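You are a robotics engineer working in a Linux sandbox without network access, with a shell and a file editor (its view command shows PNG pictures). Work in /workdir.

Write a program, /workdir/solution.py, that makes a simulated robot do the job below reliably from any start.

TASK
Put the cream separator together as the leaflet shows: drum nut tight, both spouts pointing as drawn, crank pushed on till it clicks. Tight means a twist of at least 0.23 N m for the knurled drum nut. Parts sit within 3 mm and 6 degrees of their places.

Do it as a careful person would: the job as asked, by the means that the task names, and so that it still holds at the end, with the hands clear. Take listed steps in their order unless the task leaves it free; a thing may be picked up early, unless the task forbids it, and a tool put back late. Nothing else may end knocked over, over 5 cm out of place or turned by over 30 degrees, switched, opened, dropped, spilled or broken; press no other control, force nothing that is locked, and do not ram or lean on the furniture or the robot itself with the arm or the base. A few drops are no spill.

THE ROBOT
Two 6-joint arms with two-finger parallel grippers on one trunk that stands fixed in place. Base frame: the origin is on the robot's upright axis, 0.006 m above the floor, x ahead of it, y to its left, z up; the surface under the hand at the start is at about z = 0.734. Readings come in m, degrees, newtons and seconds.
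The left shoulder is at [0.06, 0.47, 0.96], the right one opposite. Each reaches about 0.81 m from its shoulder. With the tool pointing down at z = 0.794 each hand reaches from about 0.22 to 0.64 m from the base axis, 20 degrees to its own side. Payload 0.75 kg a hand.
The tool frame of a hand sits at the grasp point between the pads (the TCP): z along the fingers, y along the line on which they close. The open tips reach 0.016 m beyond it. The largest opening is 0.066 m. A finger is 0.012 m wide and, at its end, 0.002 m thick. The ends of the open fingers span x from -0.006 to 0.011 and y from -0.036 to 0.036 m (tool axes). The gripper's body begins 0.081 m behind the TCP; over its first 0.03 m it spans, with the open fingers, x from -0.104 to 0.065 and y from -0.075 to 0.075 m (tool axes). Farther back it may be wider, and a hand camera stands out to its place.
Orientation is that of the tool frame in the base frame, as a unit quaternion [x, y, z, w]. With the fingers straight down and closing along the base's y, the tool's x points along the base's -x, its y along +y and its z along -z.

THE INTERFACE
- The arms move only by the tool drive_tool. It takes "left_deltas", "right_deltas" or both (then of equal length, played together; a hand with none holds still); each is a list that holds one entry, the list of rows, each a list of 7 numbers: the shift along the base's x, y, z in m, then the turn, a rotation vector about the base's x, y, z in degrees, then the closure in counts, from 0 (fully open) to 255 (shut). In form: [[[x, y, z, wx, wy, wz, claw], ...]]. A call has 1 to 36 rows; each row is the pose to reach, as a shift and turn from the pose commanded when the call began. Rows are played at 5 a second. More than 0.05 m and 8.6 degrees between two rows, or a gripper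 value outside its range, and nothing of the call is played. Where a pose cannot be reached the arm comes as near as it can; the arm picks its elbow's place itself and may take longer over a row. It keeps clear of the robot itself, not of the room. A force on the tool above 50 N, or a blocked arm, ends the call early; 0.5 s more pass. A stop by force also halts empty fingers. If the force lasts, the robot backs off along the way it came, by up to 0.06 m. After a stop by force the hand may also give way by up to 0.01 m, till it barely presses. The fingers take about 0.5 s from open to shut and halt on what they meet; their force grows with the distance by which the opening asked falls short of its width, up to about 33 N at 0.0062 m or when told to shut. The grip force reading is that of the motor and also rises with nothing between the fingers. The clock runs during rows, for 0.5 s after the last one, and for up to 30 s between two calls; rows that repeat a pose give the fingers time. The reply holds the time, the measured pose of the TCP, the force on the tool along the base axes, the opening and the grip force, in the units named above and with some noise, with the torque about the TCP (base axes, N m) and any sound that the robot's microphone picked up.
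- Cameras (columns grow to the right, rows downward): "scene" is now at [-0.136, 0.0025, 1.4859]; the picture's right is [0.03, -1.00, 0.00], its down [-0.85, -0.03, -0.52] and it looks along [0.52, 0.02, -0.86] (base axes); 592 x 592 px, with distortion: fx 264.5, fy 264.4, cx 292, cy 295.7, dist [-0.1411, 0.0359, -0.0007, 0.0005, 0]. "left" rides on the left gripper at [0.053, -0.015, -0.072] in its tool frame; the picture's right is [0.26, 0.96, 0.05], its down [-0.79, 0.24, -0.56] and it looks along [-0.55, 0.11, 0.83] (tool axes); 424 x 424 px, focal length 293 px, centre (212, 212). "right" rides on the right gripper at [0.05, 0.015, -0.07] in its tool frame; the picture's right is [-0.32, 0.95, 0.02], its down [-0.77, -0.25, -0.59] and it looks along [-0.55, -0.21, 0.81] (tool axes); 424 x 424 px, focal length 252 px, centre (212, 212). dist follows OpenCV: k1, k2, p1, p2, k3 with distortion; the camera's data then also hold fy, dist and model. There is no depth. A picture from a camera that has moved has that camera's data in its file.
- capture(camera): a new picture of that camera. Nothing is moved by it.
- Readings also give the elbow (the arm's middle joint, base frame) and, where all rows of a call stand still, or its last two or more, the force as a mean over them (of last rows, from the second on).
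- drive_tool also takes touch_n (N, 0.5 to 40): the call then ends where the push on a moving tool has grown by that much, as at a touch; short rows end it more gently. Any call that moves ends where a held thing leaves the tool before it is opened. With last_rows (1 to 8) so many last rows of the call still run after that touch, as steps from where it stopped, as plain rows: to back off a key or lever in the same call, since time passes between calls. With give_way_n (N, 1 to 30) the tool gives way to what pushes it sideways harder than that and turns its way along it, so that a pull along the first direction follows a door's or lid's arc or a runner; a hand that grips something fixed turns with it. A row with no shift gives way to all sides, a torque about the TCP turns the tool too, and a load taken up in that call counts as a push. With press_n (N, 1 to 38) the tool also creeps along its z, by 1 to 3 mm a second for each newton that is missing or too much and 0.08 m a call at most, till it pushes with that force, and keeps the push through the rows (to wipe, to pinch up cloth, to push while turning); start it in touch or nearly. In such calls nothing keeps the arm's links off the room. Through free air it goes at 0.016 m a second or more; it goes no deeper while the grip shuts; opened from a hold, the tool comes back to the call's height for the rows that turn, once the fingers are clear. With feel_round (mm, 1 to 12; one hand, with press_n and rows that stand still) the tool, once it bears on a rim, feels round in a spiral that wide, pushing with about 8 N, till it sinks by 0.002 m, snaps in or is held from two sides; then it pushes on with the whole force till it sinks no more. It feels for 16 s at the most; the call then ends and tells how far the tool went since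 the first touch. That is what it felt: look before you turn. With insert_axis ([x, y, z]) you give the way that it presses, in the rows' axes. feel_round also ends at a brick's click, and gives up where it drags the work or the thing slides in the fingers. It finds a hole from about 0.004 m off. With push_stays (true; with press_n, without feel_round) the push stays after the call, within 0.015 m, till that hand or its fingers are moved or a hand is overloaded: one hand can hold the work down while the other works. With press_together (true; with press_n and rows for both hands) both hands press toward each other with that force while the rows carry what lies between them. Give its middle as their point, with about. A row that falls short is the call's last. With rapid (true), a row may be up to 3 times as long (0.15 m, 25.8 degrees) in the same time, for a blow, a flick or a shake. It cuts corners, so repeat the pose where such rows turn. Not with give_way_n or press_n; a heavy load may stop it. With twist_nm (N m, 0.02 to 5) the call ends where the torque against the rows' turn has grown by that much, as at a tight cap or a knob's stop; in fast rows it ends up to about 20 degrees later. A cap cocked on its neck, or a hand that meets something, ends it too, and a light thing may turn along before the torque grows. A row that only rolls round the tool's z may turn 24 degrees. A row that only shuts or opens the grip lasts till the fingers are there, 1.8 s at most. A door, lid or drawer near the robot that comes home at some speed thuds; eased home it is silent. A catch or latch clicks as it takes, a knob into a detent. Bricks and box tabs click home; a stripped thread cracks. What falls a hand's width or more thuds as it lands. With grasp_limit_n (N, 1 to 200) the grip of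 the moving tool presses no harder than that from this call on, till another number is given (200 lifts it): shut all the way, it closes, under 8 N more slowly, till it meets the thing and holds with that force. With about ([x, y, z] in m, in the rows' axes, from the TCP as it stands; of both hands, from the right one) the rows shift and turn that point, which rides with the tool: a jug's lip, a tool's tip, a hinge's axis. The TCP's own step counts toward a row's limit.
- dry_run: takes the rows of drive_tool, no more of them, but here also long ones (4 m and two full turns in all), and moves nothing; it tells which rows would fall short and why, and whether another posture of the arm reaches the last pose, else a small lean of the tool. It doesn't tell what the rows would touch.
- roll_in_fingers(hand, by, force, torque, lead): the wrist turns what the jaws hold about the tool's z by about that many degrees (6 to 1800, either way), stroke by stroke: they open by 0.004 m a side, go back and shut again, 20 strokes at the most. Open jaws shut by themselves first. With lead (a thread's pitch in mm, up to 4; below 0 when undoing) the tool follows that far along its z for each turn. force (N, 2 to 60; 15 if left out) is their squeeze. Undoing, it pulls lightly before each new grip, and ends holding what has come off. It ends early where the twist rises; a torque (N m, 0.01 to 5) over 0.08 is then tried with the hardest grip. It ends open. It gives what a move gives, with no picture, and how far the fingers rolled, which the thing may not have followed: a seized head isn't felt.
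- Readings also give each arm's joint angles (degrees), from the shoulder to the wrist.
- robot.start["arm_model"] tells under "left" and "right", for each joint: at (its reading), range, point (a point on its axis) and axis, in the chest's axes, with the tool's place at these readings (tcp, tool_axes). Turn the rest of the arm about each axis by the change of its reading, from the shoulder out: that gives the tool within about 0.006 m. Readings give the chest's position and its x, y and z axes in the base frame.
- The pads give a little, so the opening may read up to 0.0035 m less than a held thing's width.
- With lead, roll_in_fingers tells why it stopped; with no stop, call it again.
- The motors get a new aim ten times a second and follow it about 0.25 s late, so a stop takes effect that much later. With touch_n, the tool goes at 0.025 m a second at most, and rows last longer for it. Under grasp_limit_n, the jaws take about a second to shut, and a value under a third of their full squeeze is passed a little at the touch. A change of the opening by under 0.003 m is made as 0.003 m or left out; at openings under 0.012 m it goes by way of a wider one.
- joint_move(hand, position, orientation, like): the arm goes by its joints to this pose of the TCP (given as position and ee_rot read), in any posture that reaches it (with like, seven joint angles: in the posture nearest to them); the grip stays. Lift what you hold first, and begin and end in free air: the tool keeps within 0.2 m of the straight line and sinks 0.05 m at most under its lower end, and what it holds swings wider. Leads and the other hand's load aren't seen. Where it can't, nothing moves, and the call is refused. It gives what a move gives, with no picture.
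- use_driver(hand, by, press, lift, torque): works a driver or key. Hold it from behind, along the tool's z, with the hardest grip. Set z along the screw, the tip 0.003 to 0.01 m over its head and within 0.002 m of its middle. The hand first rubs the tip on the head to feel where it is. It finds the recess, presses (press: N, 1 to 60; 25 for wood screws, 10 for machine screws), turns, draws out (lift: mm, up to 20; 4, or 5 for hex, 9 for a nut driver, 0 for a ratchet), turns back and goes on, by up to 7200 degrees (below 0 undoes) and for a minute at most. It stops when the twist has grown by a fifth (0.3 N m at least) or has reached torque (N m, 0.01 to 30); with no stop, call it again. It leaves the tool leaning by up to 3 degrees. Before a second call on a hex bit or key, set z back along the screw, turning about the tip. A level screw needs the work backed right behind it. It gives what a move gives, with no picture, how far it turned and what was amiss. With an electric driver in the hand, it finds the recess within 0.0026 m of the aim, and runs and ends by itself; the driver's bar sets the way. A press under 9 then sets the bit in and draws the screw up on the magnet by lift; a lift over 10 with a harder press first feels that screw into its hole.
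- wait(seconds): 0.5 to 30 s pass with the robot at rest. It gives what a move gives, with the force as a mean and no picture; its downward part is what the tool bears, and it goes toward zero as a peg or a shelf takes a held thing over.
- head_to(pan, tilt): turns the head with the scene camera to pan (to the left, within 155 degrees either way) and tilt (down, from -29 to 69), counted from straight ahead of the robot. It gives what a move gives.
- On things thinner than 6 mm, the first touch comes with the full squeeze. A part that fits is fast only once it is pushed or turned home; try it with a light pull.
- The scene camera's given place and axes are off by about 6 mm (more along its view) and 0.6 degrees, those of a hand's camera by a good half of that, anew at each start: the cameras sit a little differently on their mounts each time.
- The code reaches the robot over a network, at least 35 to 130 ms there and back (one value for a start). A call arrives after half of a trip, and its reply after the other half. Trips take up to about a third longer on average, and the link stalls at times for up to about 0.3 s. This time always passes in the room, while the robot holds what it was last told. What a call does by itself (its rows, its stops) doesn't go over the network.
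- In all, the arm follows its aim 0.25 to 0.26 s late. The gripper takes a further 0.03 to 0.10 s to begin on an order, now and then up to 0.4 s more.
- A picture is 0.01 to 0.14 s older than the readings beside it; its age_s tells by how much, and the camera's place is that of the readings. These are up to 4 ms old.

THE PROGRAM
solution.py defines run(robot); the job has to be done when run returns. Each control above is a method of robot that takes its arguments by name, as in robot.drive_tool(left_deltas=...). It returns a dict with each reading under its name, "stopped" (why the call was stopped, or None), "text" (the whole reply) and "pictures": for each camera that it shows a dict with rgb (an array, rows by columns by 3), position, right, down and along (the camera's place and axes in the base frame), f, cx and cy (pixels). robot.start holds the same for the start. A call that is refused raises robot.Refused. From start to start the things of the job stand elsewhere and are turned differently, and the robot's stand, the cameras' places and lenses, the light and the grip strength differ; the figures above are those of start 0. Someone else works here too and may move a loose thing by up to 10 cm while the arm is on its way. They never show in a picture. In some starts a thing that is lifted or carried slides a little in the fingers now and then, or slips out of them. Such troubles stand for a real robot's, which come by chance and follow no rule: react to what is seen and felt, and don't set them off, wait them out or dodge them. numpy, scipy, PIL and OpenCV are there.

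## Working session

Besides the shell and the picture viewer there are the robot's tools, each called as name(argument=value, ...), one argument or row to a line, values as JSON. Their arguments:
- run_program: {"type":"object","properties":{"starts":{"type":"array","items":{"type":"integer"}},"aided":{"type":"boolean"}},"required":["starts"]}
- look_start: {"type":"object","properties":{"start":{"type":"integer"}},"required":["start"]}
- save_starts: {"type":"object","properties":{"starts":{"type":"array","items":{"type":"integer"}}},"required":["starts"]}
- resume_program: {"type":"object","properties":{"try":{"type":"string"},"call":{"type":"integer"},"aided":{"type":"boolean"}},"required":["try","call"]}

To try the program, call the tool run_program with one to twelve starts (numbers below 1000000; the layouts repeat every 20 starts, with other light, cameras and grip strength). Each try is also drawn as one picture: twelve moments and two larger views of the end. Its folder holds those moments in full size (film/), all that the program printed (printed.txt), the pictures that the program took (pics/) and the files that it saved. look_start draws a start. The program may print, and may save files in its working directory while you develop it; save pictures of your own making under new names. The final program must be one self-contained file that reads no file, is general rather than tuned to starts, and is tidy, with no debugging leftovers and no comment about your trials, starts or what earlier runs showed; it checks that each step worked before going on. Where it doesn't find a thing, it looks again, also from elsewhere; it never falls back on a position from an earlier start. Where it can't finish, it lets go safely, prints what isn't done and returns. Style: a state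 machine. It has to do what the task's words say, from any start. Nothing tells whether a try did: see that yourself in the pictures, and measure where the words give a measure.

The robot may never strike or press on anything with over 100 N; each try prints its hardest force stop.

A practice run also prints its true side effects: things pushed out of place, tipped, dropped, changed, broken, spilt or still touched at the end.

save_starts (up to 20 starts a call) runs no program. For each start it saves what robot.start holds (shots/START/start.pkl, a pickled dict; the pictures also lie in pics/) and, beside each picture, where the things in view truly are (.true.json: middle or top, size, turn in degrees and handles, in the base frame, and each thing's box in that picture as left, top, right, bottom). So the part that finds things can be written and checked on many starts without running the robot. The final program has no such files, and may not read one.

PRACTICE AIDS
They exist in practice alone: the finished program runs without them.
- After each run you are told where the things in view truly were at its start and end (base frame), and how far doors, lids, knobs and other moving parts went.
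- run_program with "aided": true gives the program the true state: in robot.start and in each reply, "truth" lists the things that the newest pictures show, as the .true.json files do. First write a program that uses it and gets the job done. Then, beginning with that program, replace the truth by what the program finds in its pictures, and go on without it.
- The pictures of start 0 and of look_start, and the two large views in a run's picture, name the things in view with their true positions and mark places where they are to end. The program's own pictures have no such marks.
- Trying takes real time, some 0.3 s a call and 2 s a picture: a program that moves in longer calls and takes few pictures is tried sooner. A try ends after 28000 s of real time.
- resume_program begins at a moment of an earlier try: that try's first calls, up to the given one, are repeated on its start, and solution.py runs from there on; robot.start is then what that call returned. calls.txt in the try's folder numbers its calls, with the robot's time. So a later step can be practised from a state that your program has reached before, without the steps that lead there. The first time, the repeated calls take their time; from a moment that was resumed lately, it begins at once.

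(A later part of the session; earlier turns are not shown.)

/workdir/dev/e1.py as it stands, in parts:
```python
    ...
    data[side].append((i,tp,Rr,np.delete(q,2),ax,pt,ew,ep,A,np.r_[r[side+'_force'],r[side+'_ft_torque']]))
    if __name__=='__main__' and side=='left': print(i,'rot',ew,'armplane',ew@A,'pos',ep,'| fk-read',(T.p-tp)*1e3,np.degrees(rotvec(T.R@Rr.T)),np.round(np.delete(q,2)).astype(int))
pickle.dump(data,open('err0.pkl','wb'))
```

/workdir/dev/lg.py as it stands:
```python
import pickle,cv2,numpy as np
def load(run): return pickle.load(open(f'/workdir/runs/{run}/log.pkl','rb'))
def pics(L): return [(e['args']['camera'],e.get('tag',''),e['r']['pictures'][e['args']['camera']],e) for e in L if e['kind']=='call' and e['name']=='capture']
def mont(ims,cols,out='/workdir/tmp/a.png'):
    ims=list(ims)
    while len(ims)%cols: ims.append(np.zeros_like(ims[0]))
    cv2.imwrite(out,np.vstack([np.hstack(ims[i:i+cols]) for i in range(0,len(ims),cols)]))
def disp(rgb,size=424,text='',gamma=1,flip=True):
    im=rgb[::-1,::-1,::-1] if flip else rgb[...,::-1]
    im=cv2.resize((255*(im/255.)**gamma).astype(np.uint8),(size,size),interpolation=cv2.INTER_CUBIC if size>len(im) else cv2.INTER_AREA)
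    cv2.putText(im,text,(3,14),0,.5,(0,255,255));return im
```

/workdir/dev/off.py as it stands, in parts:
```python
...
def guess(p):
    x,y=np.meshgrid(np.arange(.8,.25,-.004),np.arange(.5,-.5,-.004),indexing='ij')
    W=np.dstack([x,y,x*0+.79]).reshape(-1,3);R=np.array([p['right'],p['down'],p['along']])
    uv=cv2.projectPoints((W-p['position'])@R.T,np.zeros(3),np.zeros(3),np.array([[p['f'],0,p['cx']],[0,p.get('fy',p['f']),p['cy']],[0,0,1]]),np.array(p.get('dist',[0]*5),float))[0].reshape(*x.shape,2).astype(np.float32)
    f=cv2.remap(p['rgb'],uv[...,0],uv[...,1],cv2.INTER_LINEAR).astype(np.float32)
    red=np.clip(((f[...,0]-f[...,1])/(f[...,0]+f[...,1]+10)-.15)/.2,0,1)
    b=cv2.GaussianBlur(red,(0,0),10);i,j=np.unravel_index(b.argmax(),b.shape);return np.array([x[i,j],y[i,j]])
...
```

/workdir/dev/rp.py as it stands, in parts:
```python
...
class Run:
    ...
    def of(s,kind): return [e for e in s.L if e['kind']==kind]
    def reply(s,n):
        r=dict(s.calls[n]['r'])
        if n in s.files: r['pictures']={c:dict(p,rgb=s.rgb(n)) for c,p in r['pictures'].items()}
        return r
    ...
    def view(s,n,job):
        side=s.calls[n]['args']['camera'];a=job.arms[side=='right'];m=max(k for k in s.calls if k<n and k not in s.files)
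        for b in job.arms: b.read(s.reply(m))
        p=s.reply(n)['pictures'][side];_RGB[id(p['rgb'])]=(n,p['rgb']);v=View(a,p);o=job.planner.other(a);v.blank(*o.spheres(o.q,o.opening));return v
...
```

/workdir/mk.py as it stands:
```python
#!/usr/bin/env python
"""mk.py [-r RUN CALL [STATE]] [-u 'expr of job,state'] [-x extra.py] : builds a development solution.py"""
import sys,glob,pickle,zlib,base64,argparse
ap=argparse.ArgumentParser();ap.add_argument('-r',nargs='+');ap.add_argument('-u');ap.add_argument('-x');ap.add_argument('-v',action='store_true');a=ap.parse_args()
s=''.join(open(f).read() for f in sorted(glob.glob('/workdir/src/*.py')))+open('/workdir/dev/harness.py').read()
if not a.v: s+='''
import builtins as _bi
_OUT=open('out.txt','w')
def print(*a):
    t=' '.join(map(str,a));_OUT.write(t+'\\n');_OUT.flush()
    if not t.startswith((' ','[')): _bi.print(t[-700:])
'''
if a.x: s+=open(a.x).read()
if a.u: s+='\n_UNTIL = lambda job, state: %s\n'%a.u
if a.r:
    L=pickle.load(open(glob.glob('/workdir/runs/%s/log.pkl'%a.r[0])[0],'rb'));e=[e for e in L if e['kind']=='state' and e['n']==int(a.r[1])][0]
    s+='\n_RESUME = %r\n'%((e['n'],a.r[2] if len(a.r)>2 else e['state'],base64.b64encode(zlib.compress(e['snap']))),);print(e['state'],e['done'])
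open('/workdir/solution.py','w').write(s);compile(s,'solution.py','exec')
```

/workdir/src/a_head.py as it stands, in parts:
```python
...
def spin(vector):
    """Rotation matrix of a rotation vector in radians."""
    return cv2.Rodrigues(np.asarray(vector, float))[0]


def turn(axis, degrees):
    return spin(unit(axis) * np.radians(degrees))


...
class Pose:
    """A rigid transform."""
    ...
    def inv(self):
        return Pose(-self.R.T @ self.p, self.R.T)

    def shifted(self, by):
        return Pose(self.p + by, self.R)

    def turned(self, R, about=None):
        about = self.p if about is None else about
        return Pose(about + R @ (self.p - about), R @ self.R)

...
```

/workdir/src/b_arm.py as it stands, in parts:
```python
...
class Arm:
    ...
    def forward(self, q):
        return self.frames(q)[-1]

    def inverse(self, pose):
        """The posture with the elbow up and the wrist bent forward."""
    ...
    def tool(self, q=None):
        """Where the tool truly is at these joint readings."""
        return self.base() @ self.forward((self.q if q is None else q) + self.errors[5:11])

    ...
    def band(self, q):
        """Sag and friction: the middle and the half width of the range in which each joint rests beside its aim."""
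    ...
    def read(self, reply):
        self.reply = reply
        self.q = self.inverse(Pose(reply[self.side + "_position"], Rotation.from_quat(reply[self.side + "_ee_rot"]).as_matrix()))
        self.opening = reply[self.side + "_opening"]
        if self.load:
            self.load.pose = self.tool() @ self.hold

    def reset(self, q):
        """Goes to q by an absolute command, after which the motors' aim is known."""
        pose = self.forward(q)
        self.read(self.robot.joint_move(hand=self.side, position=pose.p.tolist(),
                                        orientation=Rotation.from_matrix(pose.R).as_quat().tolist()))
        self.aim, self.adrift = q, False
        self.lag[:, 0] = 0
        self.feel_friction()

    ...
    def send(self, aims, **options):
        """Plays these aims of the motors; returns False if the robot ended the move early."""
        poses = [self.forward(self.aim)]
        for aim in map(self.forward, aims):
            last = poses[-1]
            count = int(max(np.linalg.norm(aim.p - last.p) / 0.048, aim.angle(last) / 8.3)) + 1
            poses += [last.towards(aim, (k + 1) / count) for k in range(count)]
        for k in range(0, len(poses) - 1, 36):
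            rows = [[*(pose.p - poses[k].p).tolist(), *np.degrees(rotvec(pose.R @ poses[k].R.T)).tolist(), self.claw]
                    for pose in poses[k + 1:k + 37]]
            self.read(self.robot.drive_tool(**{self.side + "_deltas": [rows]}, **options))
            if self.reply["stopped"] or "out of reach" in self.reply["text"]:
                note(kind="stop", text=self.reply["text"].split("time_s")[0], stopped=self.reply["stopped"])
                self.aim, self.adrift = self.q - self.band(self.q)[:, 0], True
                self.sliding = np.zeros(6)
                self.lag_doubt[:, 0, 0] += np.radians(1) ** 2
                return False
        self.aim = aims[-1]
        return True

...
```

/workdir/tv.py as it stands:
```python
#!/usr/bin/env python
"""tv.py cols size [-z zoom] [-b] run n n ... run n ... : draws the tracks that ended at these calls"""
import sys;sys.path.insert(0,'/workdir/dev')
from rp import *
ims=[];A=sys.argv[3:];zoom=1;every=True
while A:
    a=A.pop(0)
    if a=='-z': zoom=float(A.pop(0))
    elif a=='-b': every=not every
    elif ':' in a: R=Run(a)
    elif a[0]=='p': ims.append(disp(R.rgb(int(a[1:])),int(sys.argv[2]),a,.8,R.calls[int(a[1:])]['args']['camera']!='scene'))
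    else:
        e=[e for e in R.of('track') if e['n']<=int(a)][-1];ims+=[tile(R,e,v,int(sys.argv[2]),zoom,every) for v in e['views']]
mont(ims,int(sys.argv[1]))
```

View /workdir/tmp/a.png

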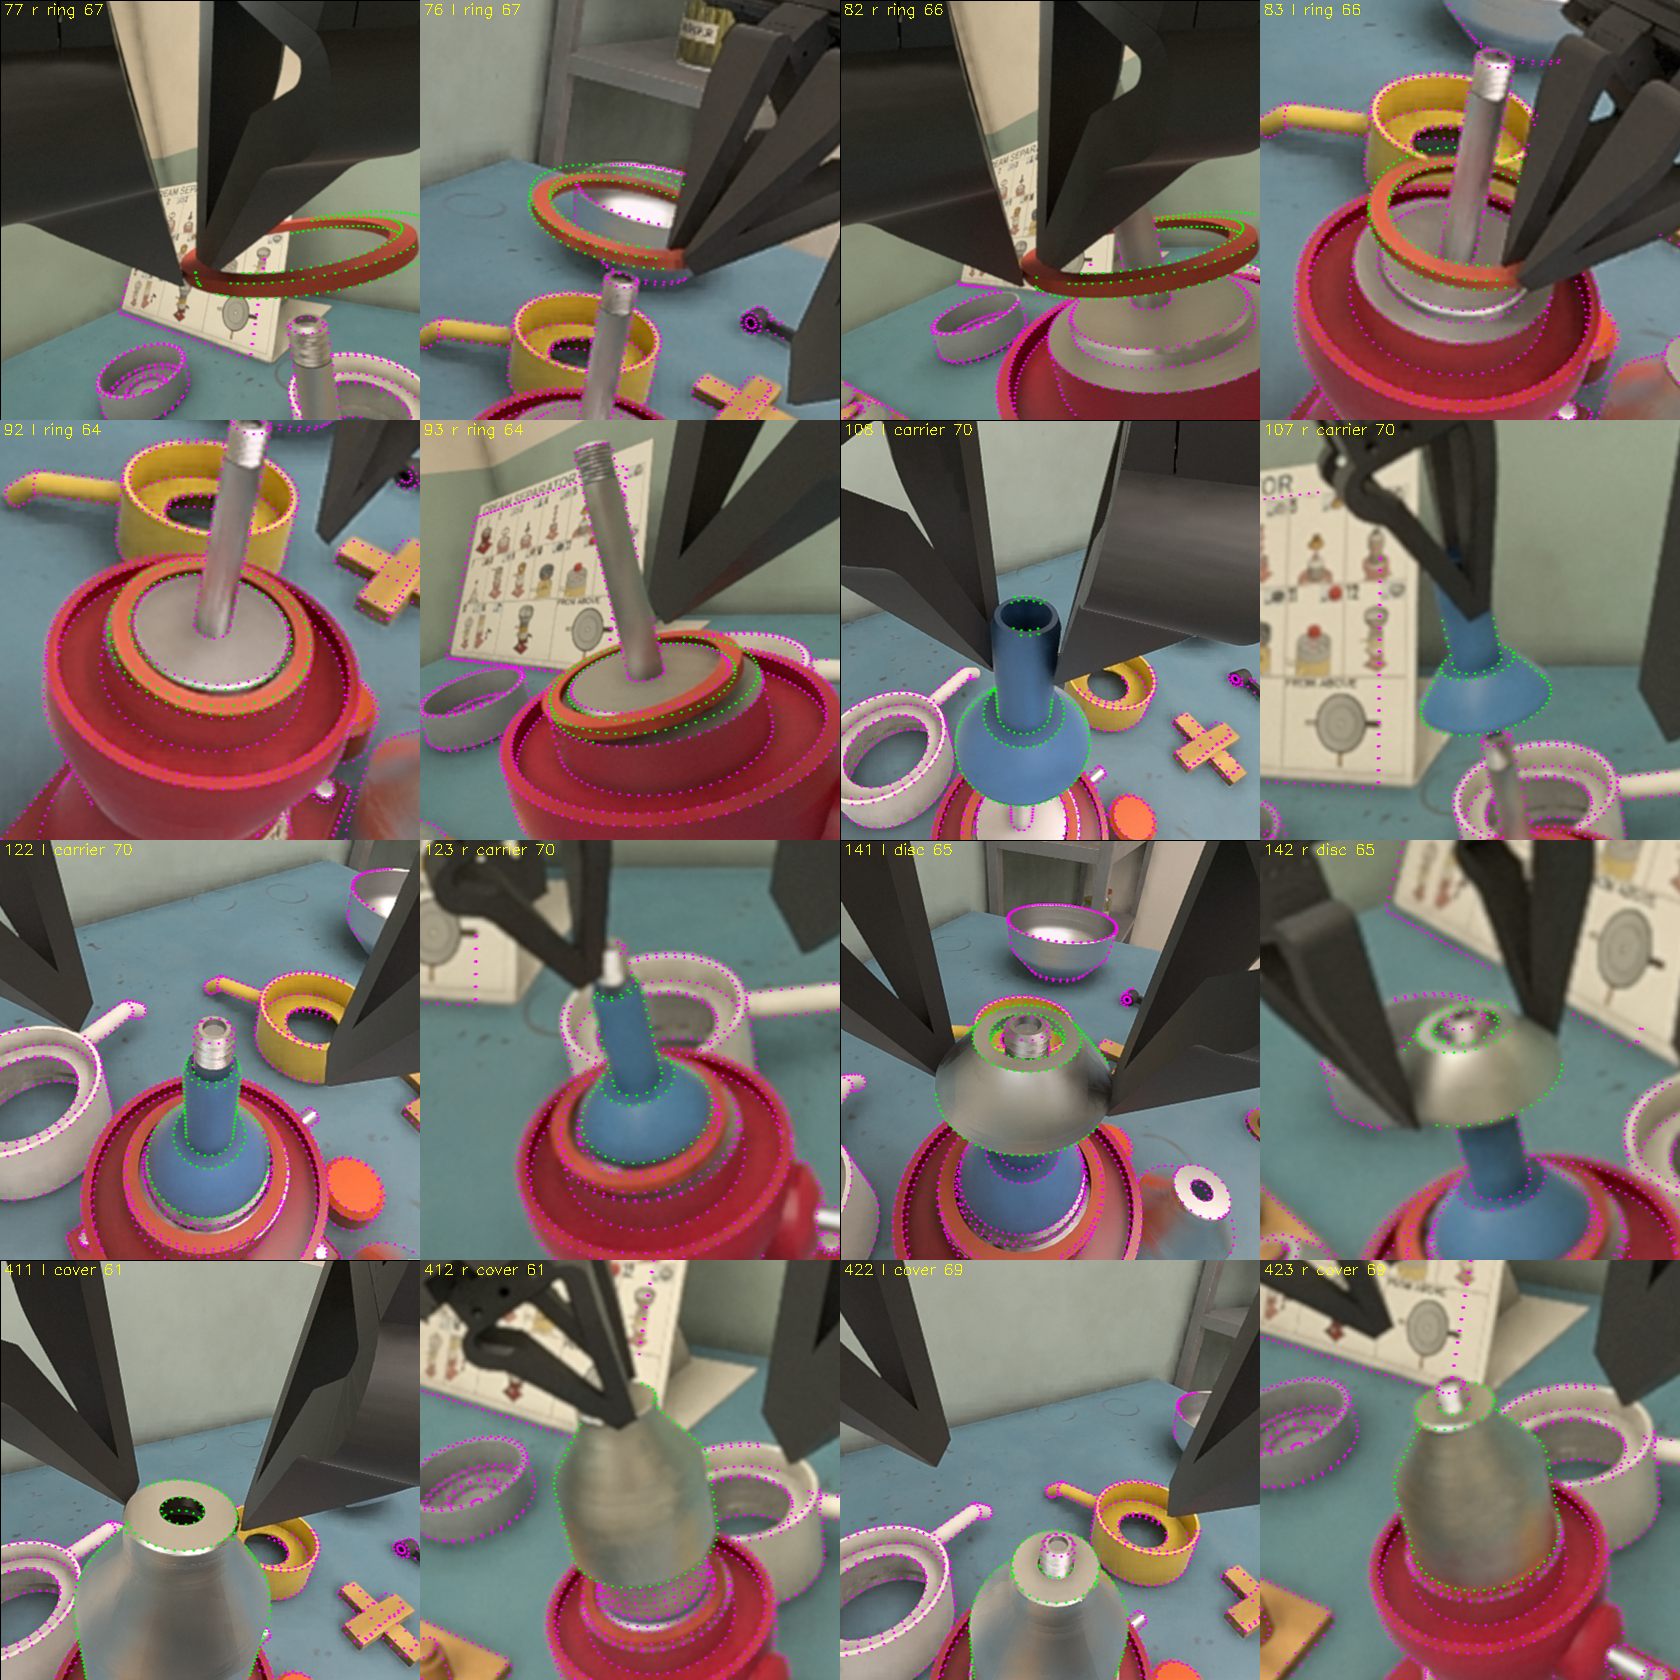

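```bash
cd /workdir/dev; cat > t10.py <<'E'
from rp import *
def series(R):
    job=R.job(10**6);cmd={};out={a.side:[] for a in job.arms}
    for n,e in R.calls.items():
        for a in job.arms:
            s=a.side
            if e['name']=='joint_move' and e['args']['hand']==s: cmd[s]=Pose(e['args']['position'],Rotation.from_quat(e['args']['orientation']).as_matrix());rows=[]
            elif e['name']=='drive_tool' and s+'_deltas' in e['args'] and s in cmd:
                rows=[cmd[s].turned(spin(np.radians(r[3:6]))).shifted(r[:3]) for r in e['args'][s+'_deltas'][0]];cmd[s]=rows[-1]
            else: continue
            a.load=None;a.read(e['r']);a.lag[:]=0
            out[s].append(dict(n=n,aim=a.inverse(cmd[s]),q=a.q,band=a.band(a.q),rows=len(rows),t=e['r']['time_s']))
    return out
if __name__=='__main__':
    np.set_printoptions(precision=2)
    S=series(Run('012:5'))
    for side,lo,hi in(('right',74,90),('left',105,120),('left',395,402)):
      for p,e in zip(S[side],S[side][1:]):
        if lo<=e['n']<=hi: print(e['n'],e['rows'],'daim',np.degrees(e['aim']-p['aim'])[[1,2,4]],'dq',np.degrees(e['q']-p['q'])[[1,2,4]],'lag-mid',np.degrees(e['q']-e['aim']-e['band'][:,0])[[1,2,4]],'half',np.degrees(e['band'][1,1]).round(2))
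    ims=[]
    for j in(0,1,2,4):
      for s in(0,3,5):
        S=series(Run('012:%d'%s))['left'];im=np.full((300,600,3),255,np.uint8);k=[200,70,120,0,200][j]
        for p,e in zip(S,S[1:]):
            dq=np.degrees(e['q']-p['q'])[j];lag=np.degrees(e['q']-e['aim']-e['band'][:,0])[j];cv2.circle(im,(int(300+60*np.arcsinh(dq/.3)),int(150-k*lag)),2,(200,0,0),-1)
            cv2.circle(im,(int(300+60*np.arcsinh(dq/.3)),int(150+k*np.sign(dq)*np.degrees(e['band'][j,1]))),1,(0,0,255),-1)
        cv2.putText(im,'j%d s%d +-%.2f'%(j,s,150/k),(3,14),0,.5,(0,0,0));ims.append(im)
    mont(ims,3)
E
python t10.py
```

```text
74 6 daim [ 8.76 -5.94 -2.81] dq [ 8.84 -5.94 -2.73] lag-mid [-1.46  1.   -0.23] half 1.25
78 2 daim [-2.16  2.61 -2.19] dq [-0.06  0.91 -1.37] lag-mid [ 0.65 -0.7   0.59] half 1.25
79 4 daim [ 2.96  4.71 -4.83] dq [ 1.18  5.01 -5.29] lag-mid [-1.14 -0.4   0.13] half 1.25
80 3 daim [ 1.23  2.25 -3.45] dq [ 1.37  2.02 -3.31] lag-mid [-1.   -0.63  0.27] half 1.25
81 4 daim [ 1.77  2.05 -3.34] dq [ 1.62  2.21 -3.28] lag-mid [-1.16 -0.46  0.33] half 1.26
84 2 daim [ 0.11  1.23 -2.51] dq [ 0.13  1.24 -2.59] lag-mid [-1.14 -0.46  0.26] half 1.26
85 2 daim [ 0.33  0.18 -0.4 ] dq [ 0.28  0.19 -0.31] lag-mid [-1.19 -0.45  0.35] half 1.26
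86 2 daim [ 0.29  0.14 -0.44] dq [ 0.33  0.11 -0.33] lag-mid [-1.16 -0.47  0.45] half 1.26
87 2 daim [ 0.23  0.15 -0.37] dq [ 0.36  0.07 -0.4 ] lag-mid [-1.02 -0.55  0.42] half 1.26
88 2 daim [-2.04  0.07 -0.01] dq [-0.04  0.53 -0.45] lag-mid [ 0.97 -0.09 -0.02] half 1.26
89 3 daim [0. 0. 0.] dq [-0.05 -0.01  0.1 ] lag-mid [ 0.93 -0.1   0.08] half 1.26
90 8 daim [-10.44  12.5   -0.06] dq [-10.33  12.3   -0.37] lag-mid [ 1.13 -0.29 -0.23] half 1.2
105 30 daim [ 12.14 -54.84  44.23] dq [ 10.74 -55.48  44.98] lag-mid [-0.79 -0.2   0.32] half 1.18
109 2 daim [-2.54  3.23 -3.01] dq [-0.68  3.2  -3.3 ] lag-mid [ 1.07 -0.23  0.04] half 1.18
110 2 daim [ 1.24  0.21 -0.06] dq [ 0.06  0.1  -0.02] lag-mid [-0.11 -0.34  0.07] half 1.18
111 2 daim [-1.24  0.75 -0.37] dq [0.03 0.09 0.14] lag-mid [ 1.16 -1.01  0.59] half 1.18
112 2 daim [-0.12  1.22 -1.13] dq [-0.03  1.5  -1.32] lag-mid [ 1.25 -0.72  0.4 ] half 1.18
113 3 daim [-0.16  1.32 -1.29] dq [-0.07  1.23 -1.15] lag-mid [ 1.34 -0.82  0.53] half 1.18
114 4 daim [-0.01  2.88 -2.87] dq [-0.1   2.99 -2.82] lag-mid [ 1.25 -0.71  0.58] half 1.18
115 4 daim [ 2.05  2.59 -2.75] dq [-0.07  2.98 -3.14] lag-mid [-0.87 -0.32  0.19] half 1.18
116 4 daim [ 0.33  2.32 -2.65] dq [-0.02  2.7  -3.07] lag-mid [-1.22  0.06 -0.24] half 1.18
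117 5 daim [ 0.47  2.09 -2.56] dq [ 0.33  2.   -2.55] lag-mid [-1.36 -0.02 -0.23] half 1.18
118 5 daim [ 0.65  1.97 -2.62] dq [ 0.74  1.87 -2.45] lag-mid [-1.27 -0.12 -0.06] half 1.18
119 3 daim [0. 0. 0.] dq [-0.02  0.03 -0.01] lag-mid [-1.29 -0.1  -0.07] half 1.18
120 8 daim [-7.42 -1.43  6.52] dq [-5.11 -0.95  6.49] lag-mid [ 1.06  0.38 -0.11] half 1.15
396 3 daim [0. 0. 0.] dq [ 0.11  0.05 -0.1 ] lag-mid [-1.18 -0.02  0.11] half 1.12
397 4 daim [ 4.94 -3.3  -2.26] dq [ 4.87 -2.61 -2.14] lag-mid [-1.29  0.69  0.22] half 1.15
398 3 daim [ 2.06 -1.14 -0.96] dq [ 2.1  -1.09 -1.01] lag-mid [-1.26  0.74  0.17] half 1.16
399 2 daim [ 1.1  -0.71 -0.43] dq [ 1.33 -1.22 -0.06] lag-mid [-1.04  0.24  0.53] half 1.16
400 2 daim [ 0.62 -0.05 -0.62] dq [ 0.3  -0.01 -1.33] lag-mid [-1.37  0.28 -0.17] half 1.16
401 3 daim [0. 0. 0.] dq [ 0.04 -0.02 -0.03] lag-mid [-1.32  0.27 -0.2 ] half 1.16
402 8 daim [-6.38 -1.93  7.17] dq [-3.77 -1.65  7.39] lag-mid [1.31 0.53 0.03] half 1.15
```

View /workdir/tmp/a.png

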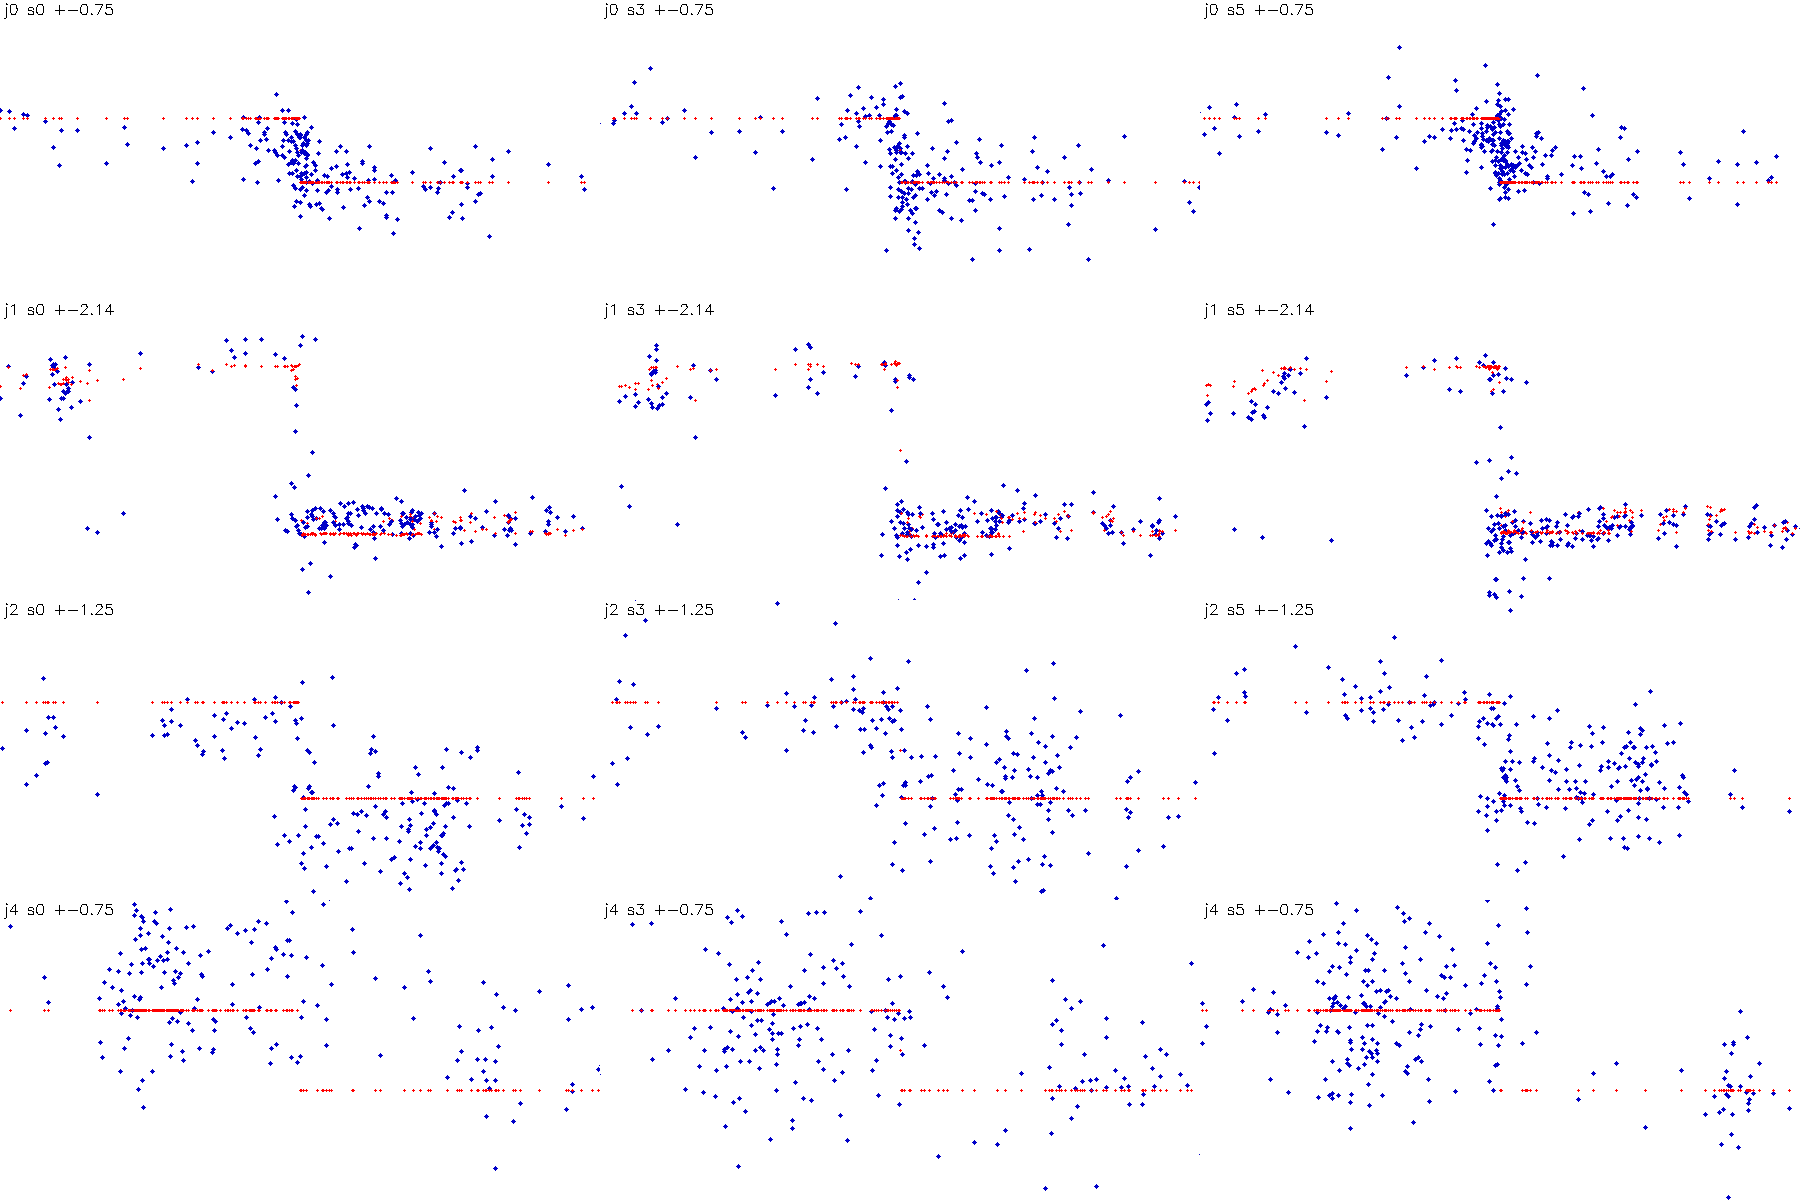

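```bash
cd /workdir/dev; python - <<'E'
from t10 import *
np.set_printoptions(precision=2)
for s in(0,3,5):
    R=Run('012:%d'%s);S=series(R)['left'];a=R.job(999).arms[0];D=[]
    for o,p,e in zip(S,S[1:],S[2:]):
        d1=(p['q']-o['q'])[[1,2,4]];d2=(e['q']-p['q'])[[1,2,4]]
        if (d1*d2>0).all() and abs(np.degrees(np.r_[d1,d2])).min()>.06:
            lag=lambda x:x['q']-x['aim']-x['band'][:,0]+np.sign(e['q']-p['q'])*x['band'][:,1]
            dl=(lag(e)-lag(p))*[0,1,1,0,1,0];A,B=a.forward(e['q']),a.forward(e['q']+dl);F=turn(Z,np.degrees(e['q'][0]))
            D.append([np.linalg.norm(a.forward(e['aim']).p-a.forward(p['aim']).p)*1e3,*((B.p-A.p)@F*1e3)[[0,2]],np.degrees(dl.sum())])
    D=np.array(D)
    print(s,[(hi,int(m.sum()),np.sqrt((D[m,1:]**2).mean(0))) for lo,hi in((0,4.5),(4.5,9),(9,20),(20,999)) for m in [(D[:,0]>lo)&(D[:,0]<hi)]])
    # hold changes between the two inspections
    out=[]
    T=[e for e in R.of('track') if len(e['views'])==2]
    for p,e in zip(T,T[1:]):
        if e['n']-p['n']==6:
            j=R.job(e['n']);a=j.arm;H=[]
            for x in(p,e):
                m=max(k for k in R.calls if k<x['n'] and k not in R.files);a.load=None;a.read(R.reply(m));H.append(a.tool().inv()@Pose(*x['part'][1:]))
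            F=turn(Z,np.degrees(a.q[0]));out.append((a.tool().R@(H[1].p-H[0].p))@F*1e3)
    print(np.array(out).T)
E
cd ..; ./tv.py 4 420 -z 1.2 012:3 77 83 93 012:0 77 83 93
```

```text
0 [(4.5, 7, array([0.41, 0.89, 0.11])), (9, 19, array([0.87, 1.37, 0.26])), (20, 32, array([0.76, 2.56, 0.29])), (999, 12, array([ 1.96, 10.26,  1.19]))]
[[ 0.28 -0.68 -0.17 -0.2  -0.19  0.39  0.18 -0.11  0.18]
 [ 0.01 -0.17 -0.27 -0.42 -0.92 -0.7  -0.36 -0.23 -0.06]
 [ 0.15  0.09  0.23 -0.16  0.1   0.04  0.05  0.07  0.14]]
3 [(4.5, 3, array([1.17, 0.93, 0.26])), (9, 16, array([1.11, 1.43, 0.27])), (20, 30, array([0.85, 3.63, 0.34])), (999, 16, array([2.01, 7.17, 0.77]))]
[[-0.2   0.38  0.47  0.45  0.96  0.13  0.    0.25 -0.05]
 [ 0.42 -0.09 -0.13 -0.06  0.76  0.1   0.   -0.08  0.19]
 [-0.53 -0.54 -0.43 -0.2  -0.03 -0.1   0.07 -0.24 -0.37]]
5 [(4.5, 9, array([0.34, 1.11, 0.17])), (9, 15, array([0.57, 4.75, 0.49])), (20, 26, array([1.09, 2.68, 0.31])), (999, 12, array([1.84, 8.16, 0.85]))]
[[-0.92 -0.36  0.03 -0.36 -0.08 -0.29  0.35 -0.02 -0.57  0.55  0.32]
 [ 0.24 -0.02  0.09  0.12 -0.27 -0.09 -0.15 -0.72  0.03 -0.36 -0.75]
 [-0.76  0.12  0.04  0.12  0.38 -0.1   0.15  0.22 -0.58  0.   -1.1 ]]
```

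View /workdir/tmp/a.png

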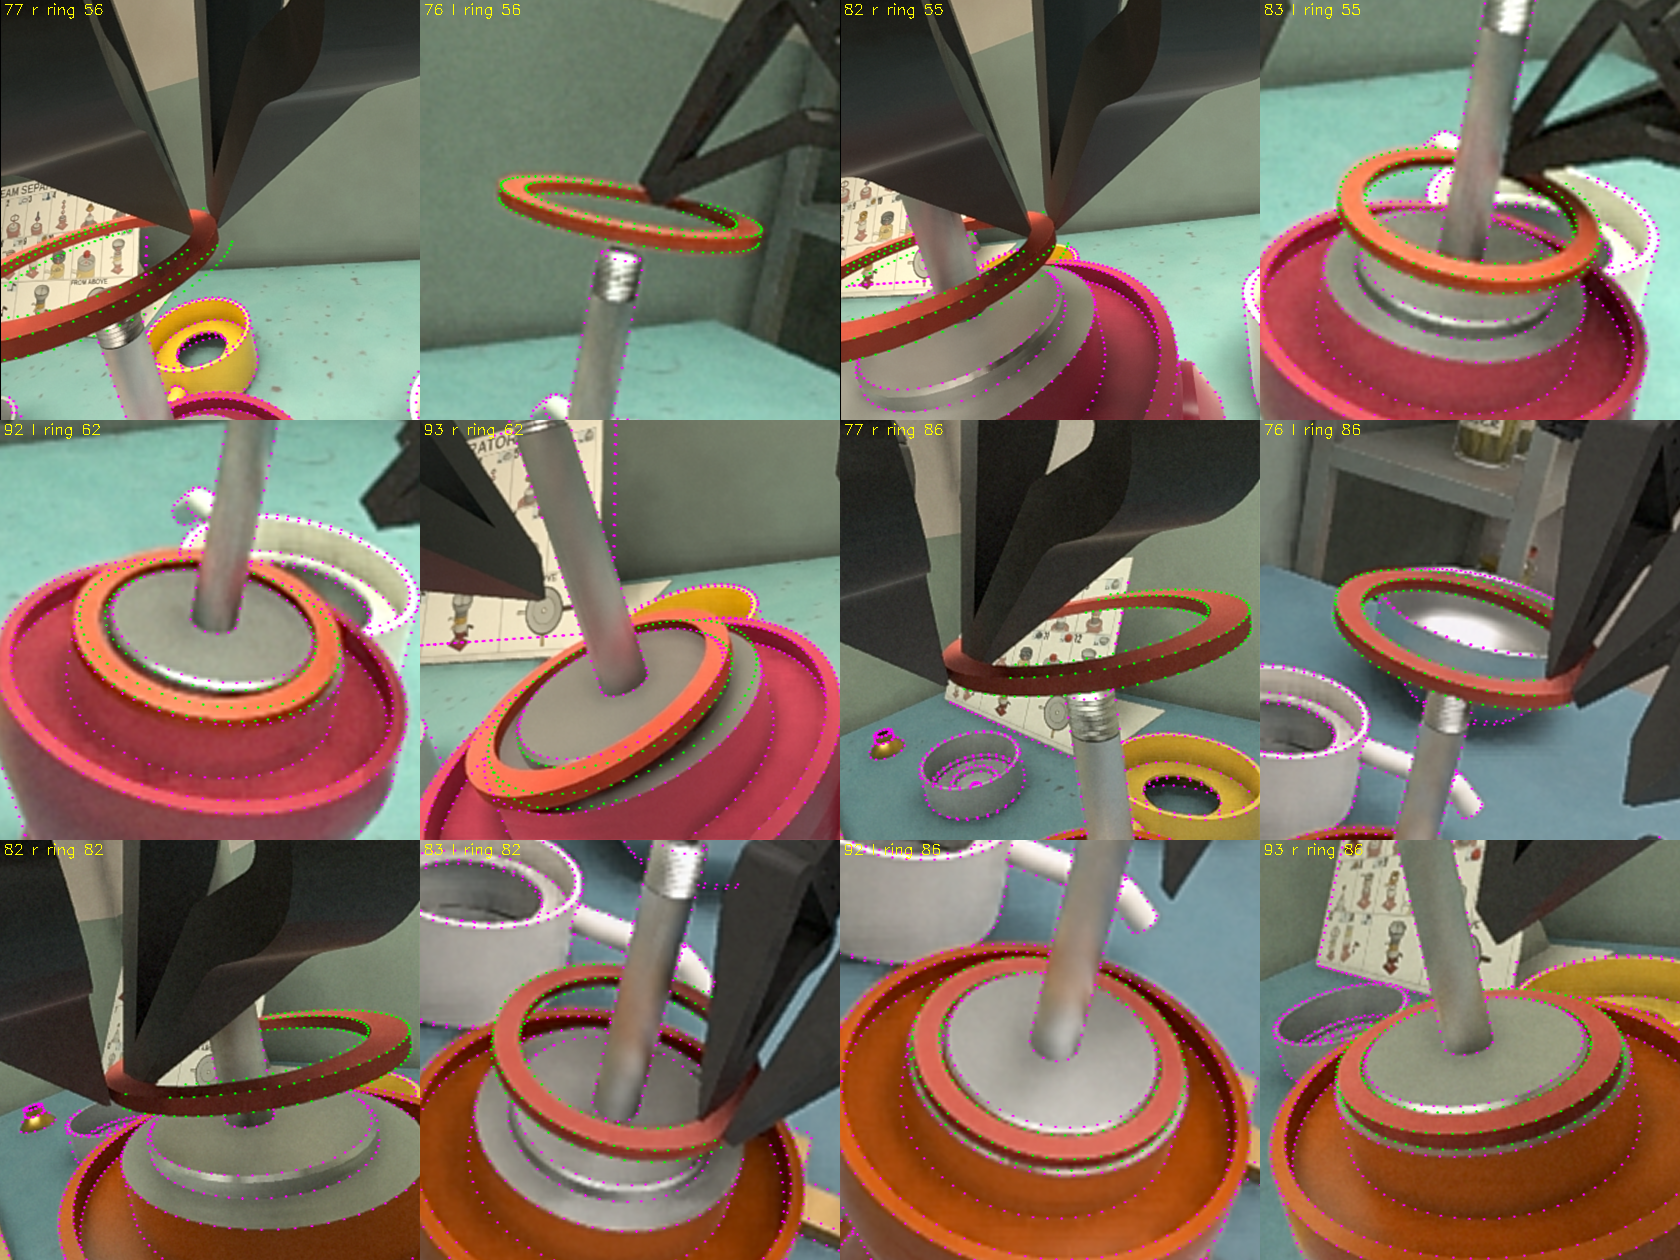

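```bash
cd /workdir; ./tv.py 6 300 012:0 p60 p62 012:3 p60 p62 012:5 p60 p62
```

```text
(no output)
```

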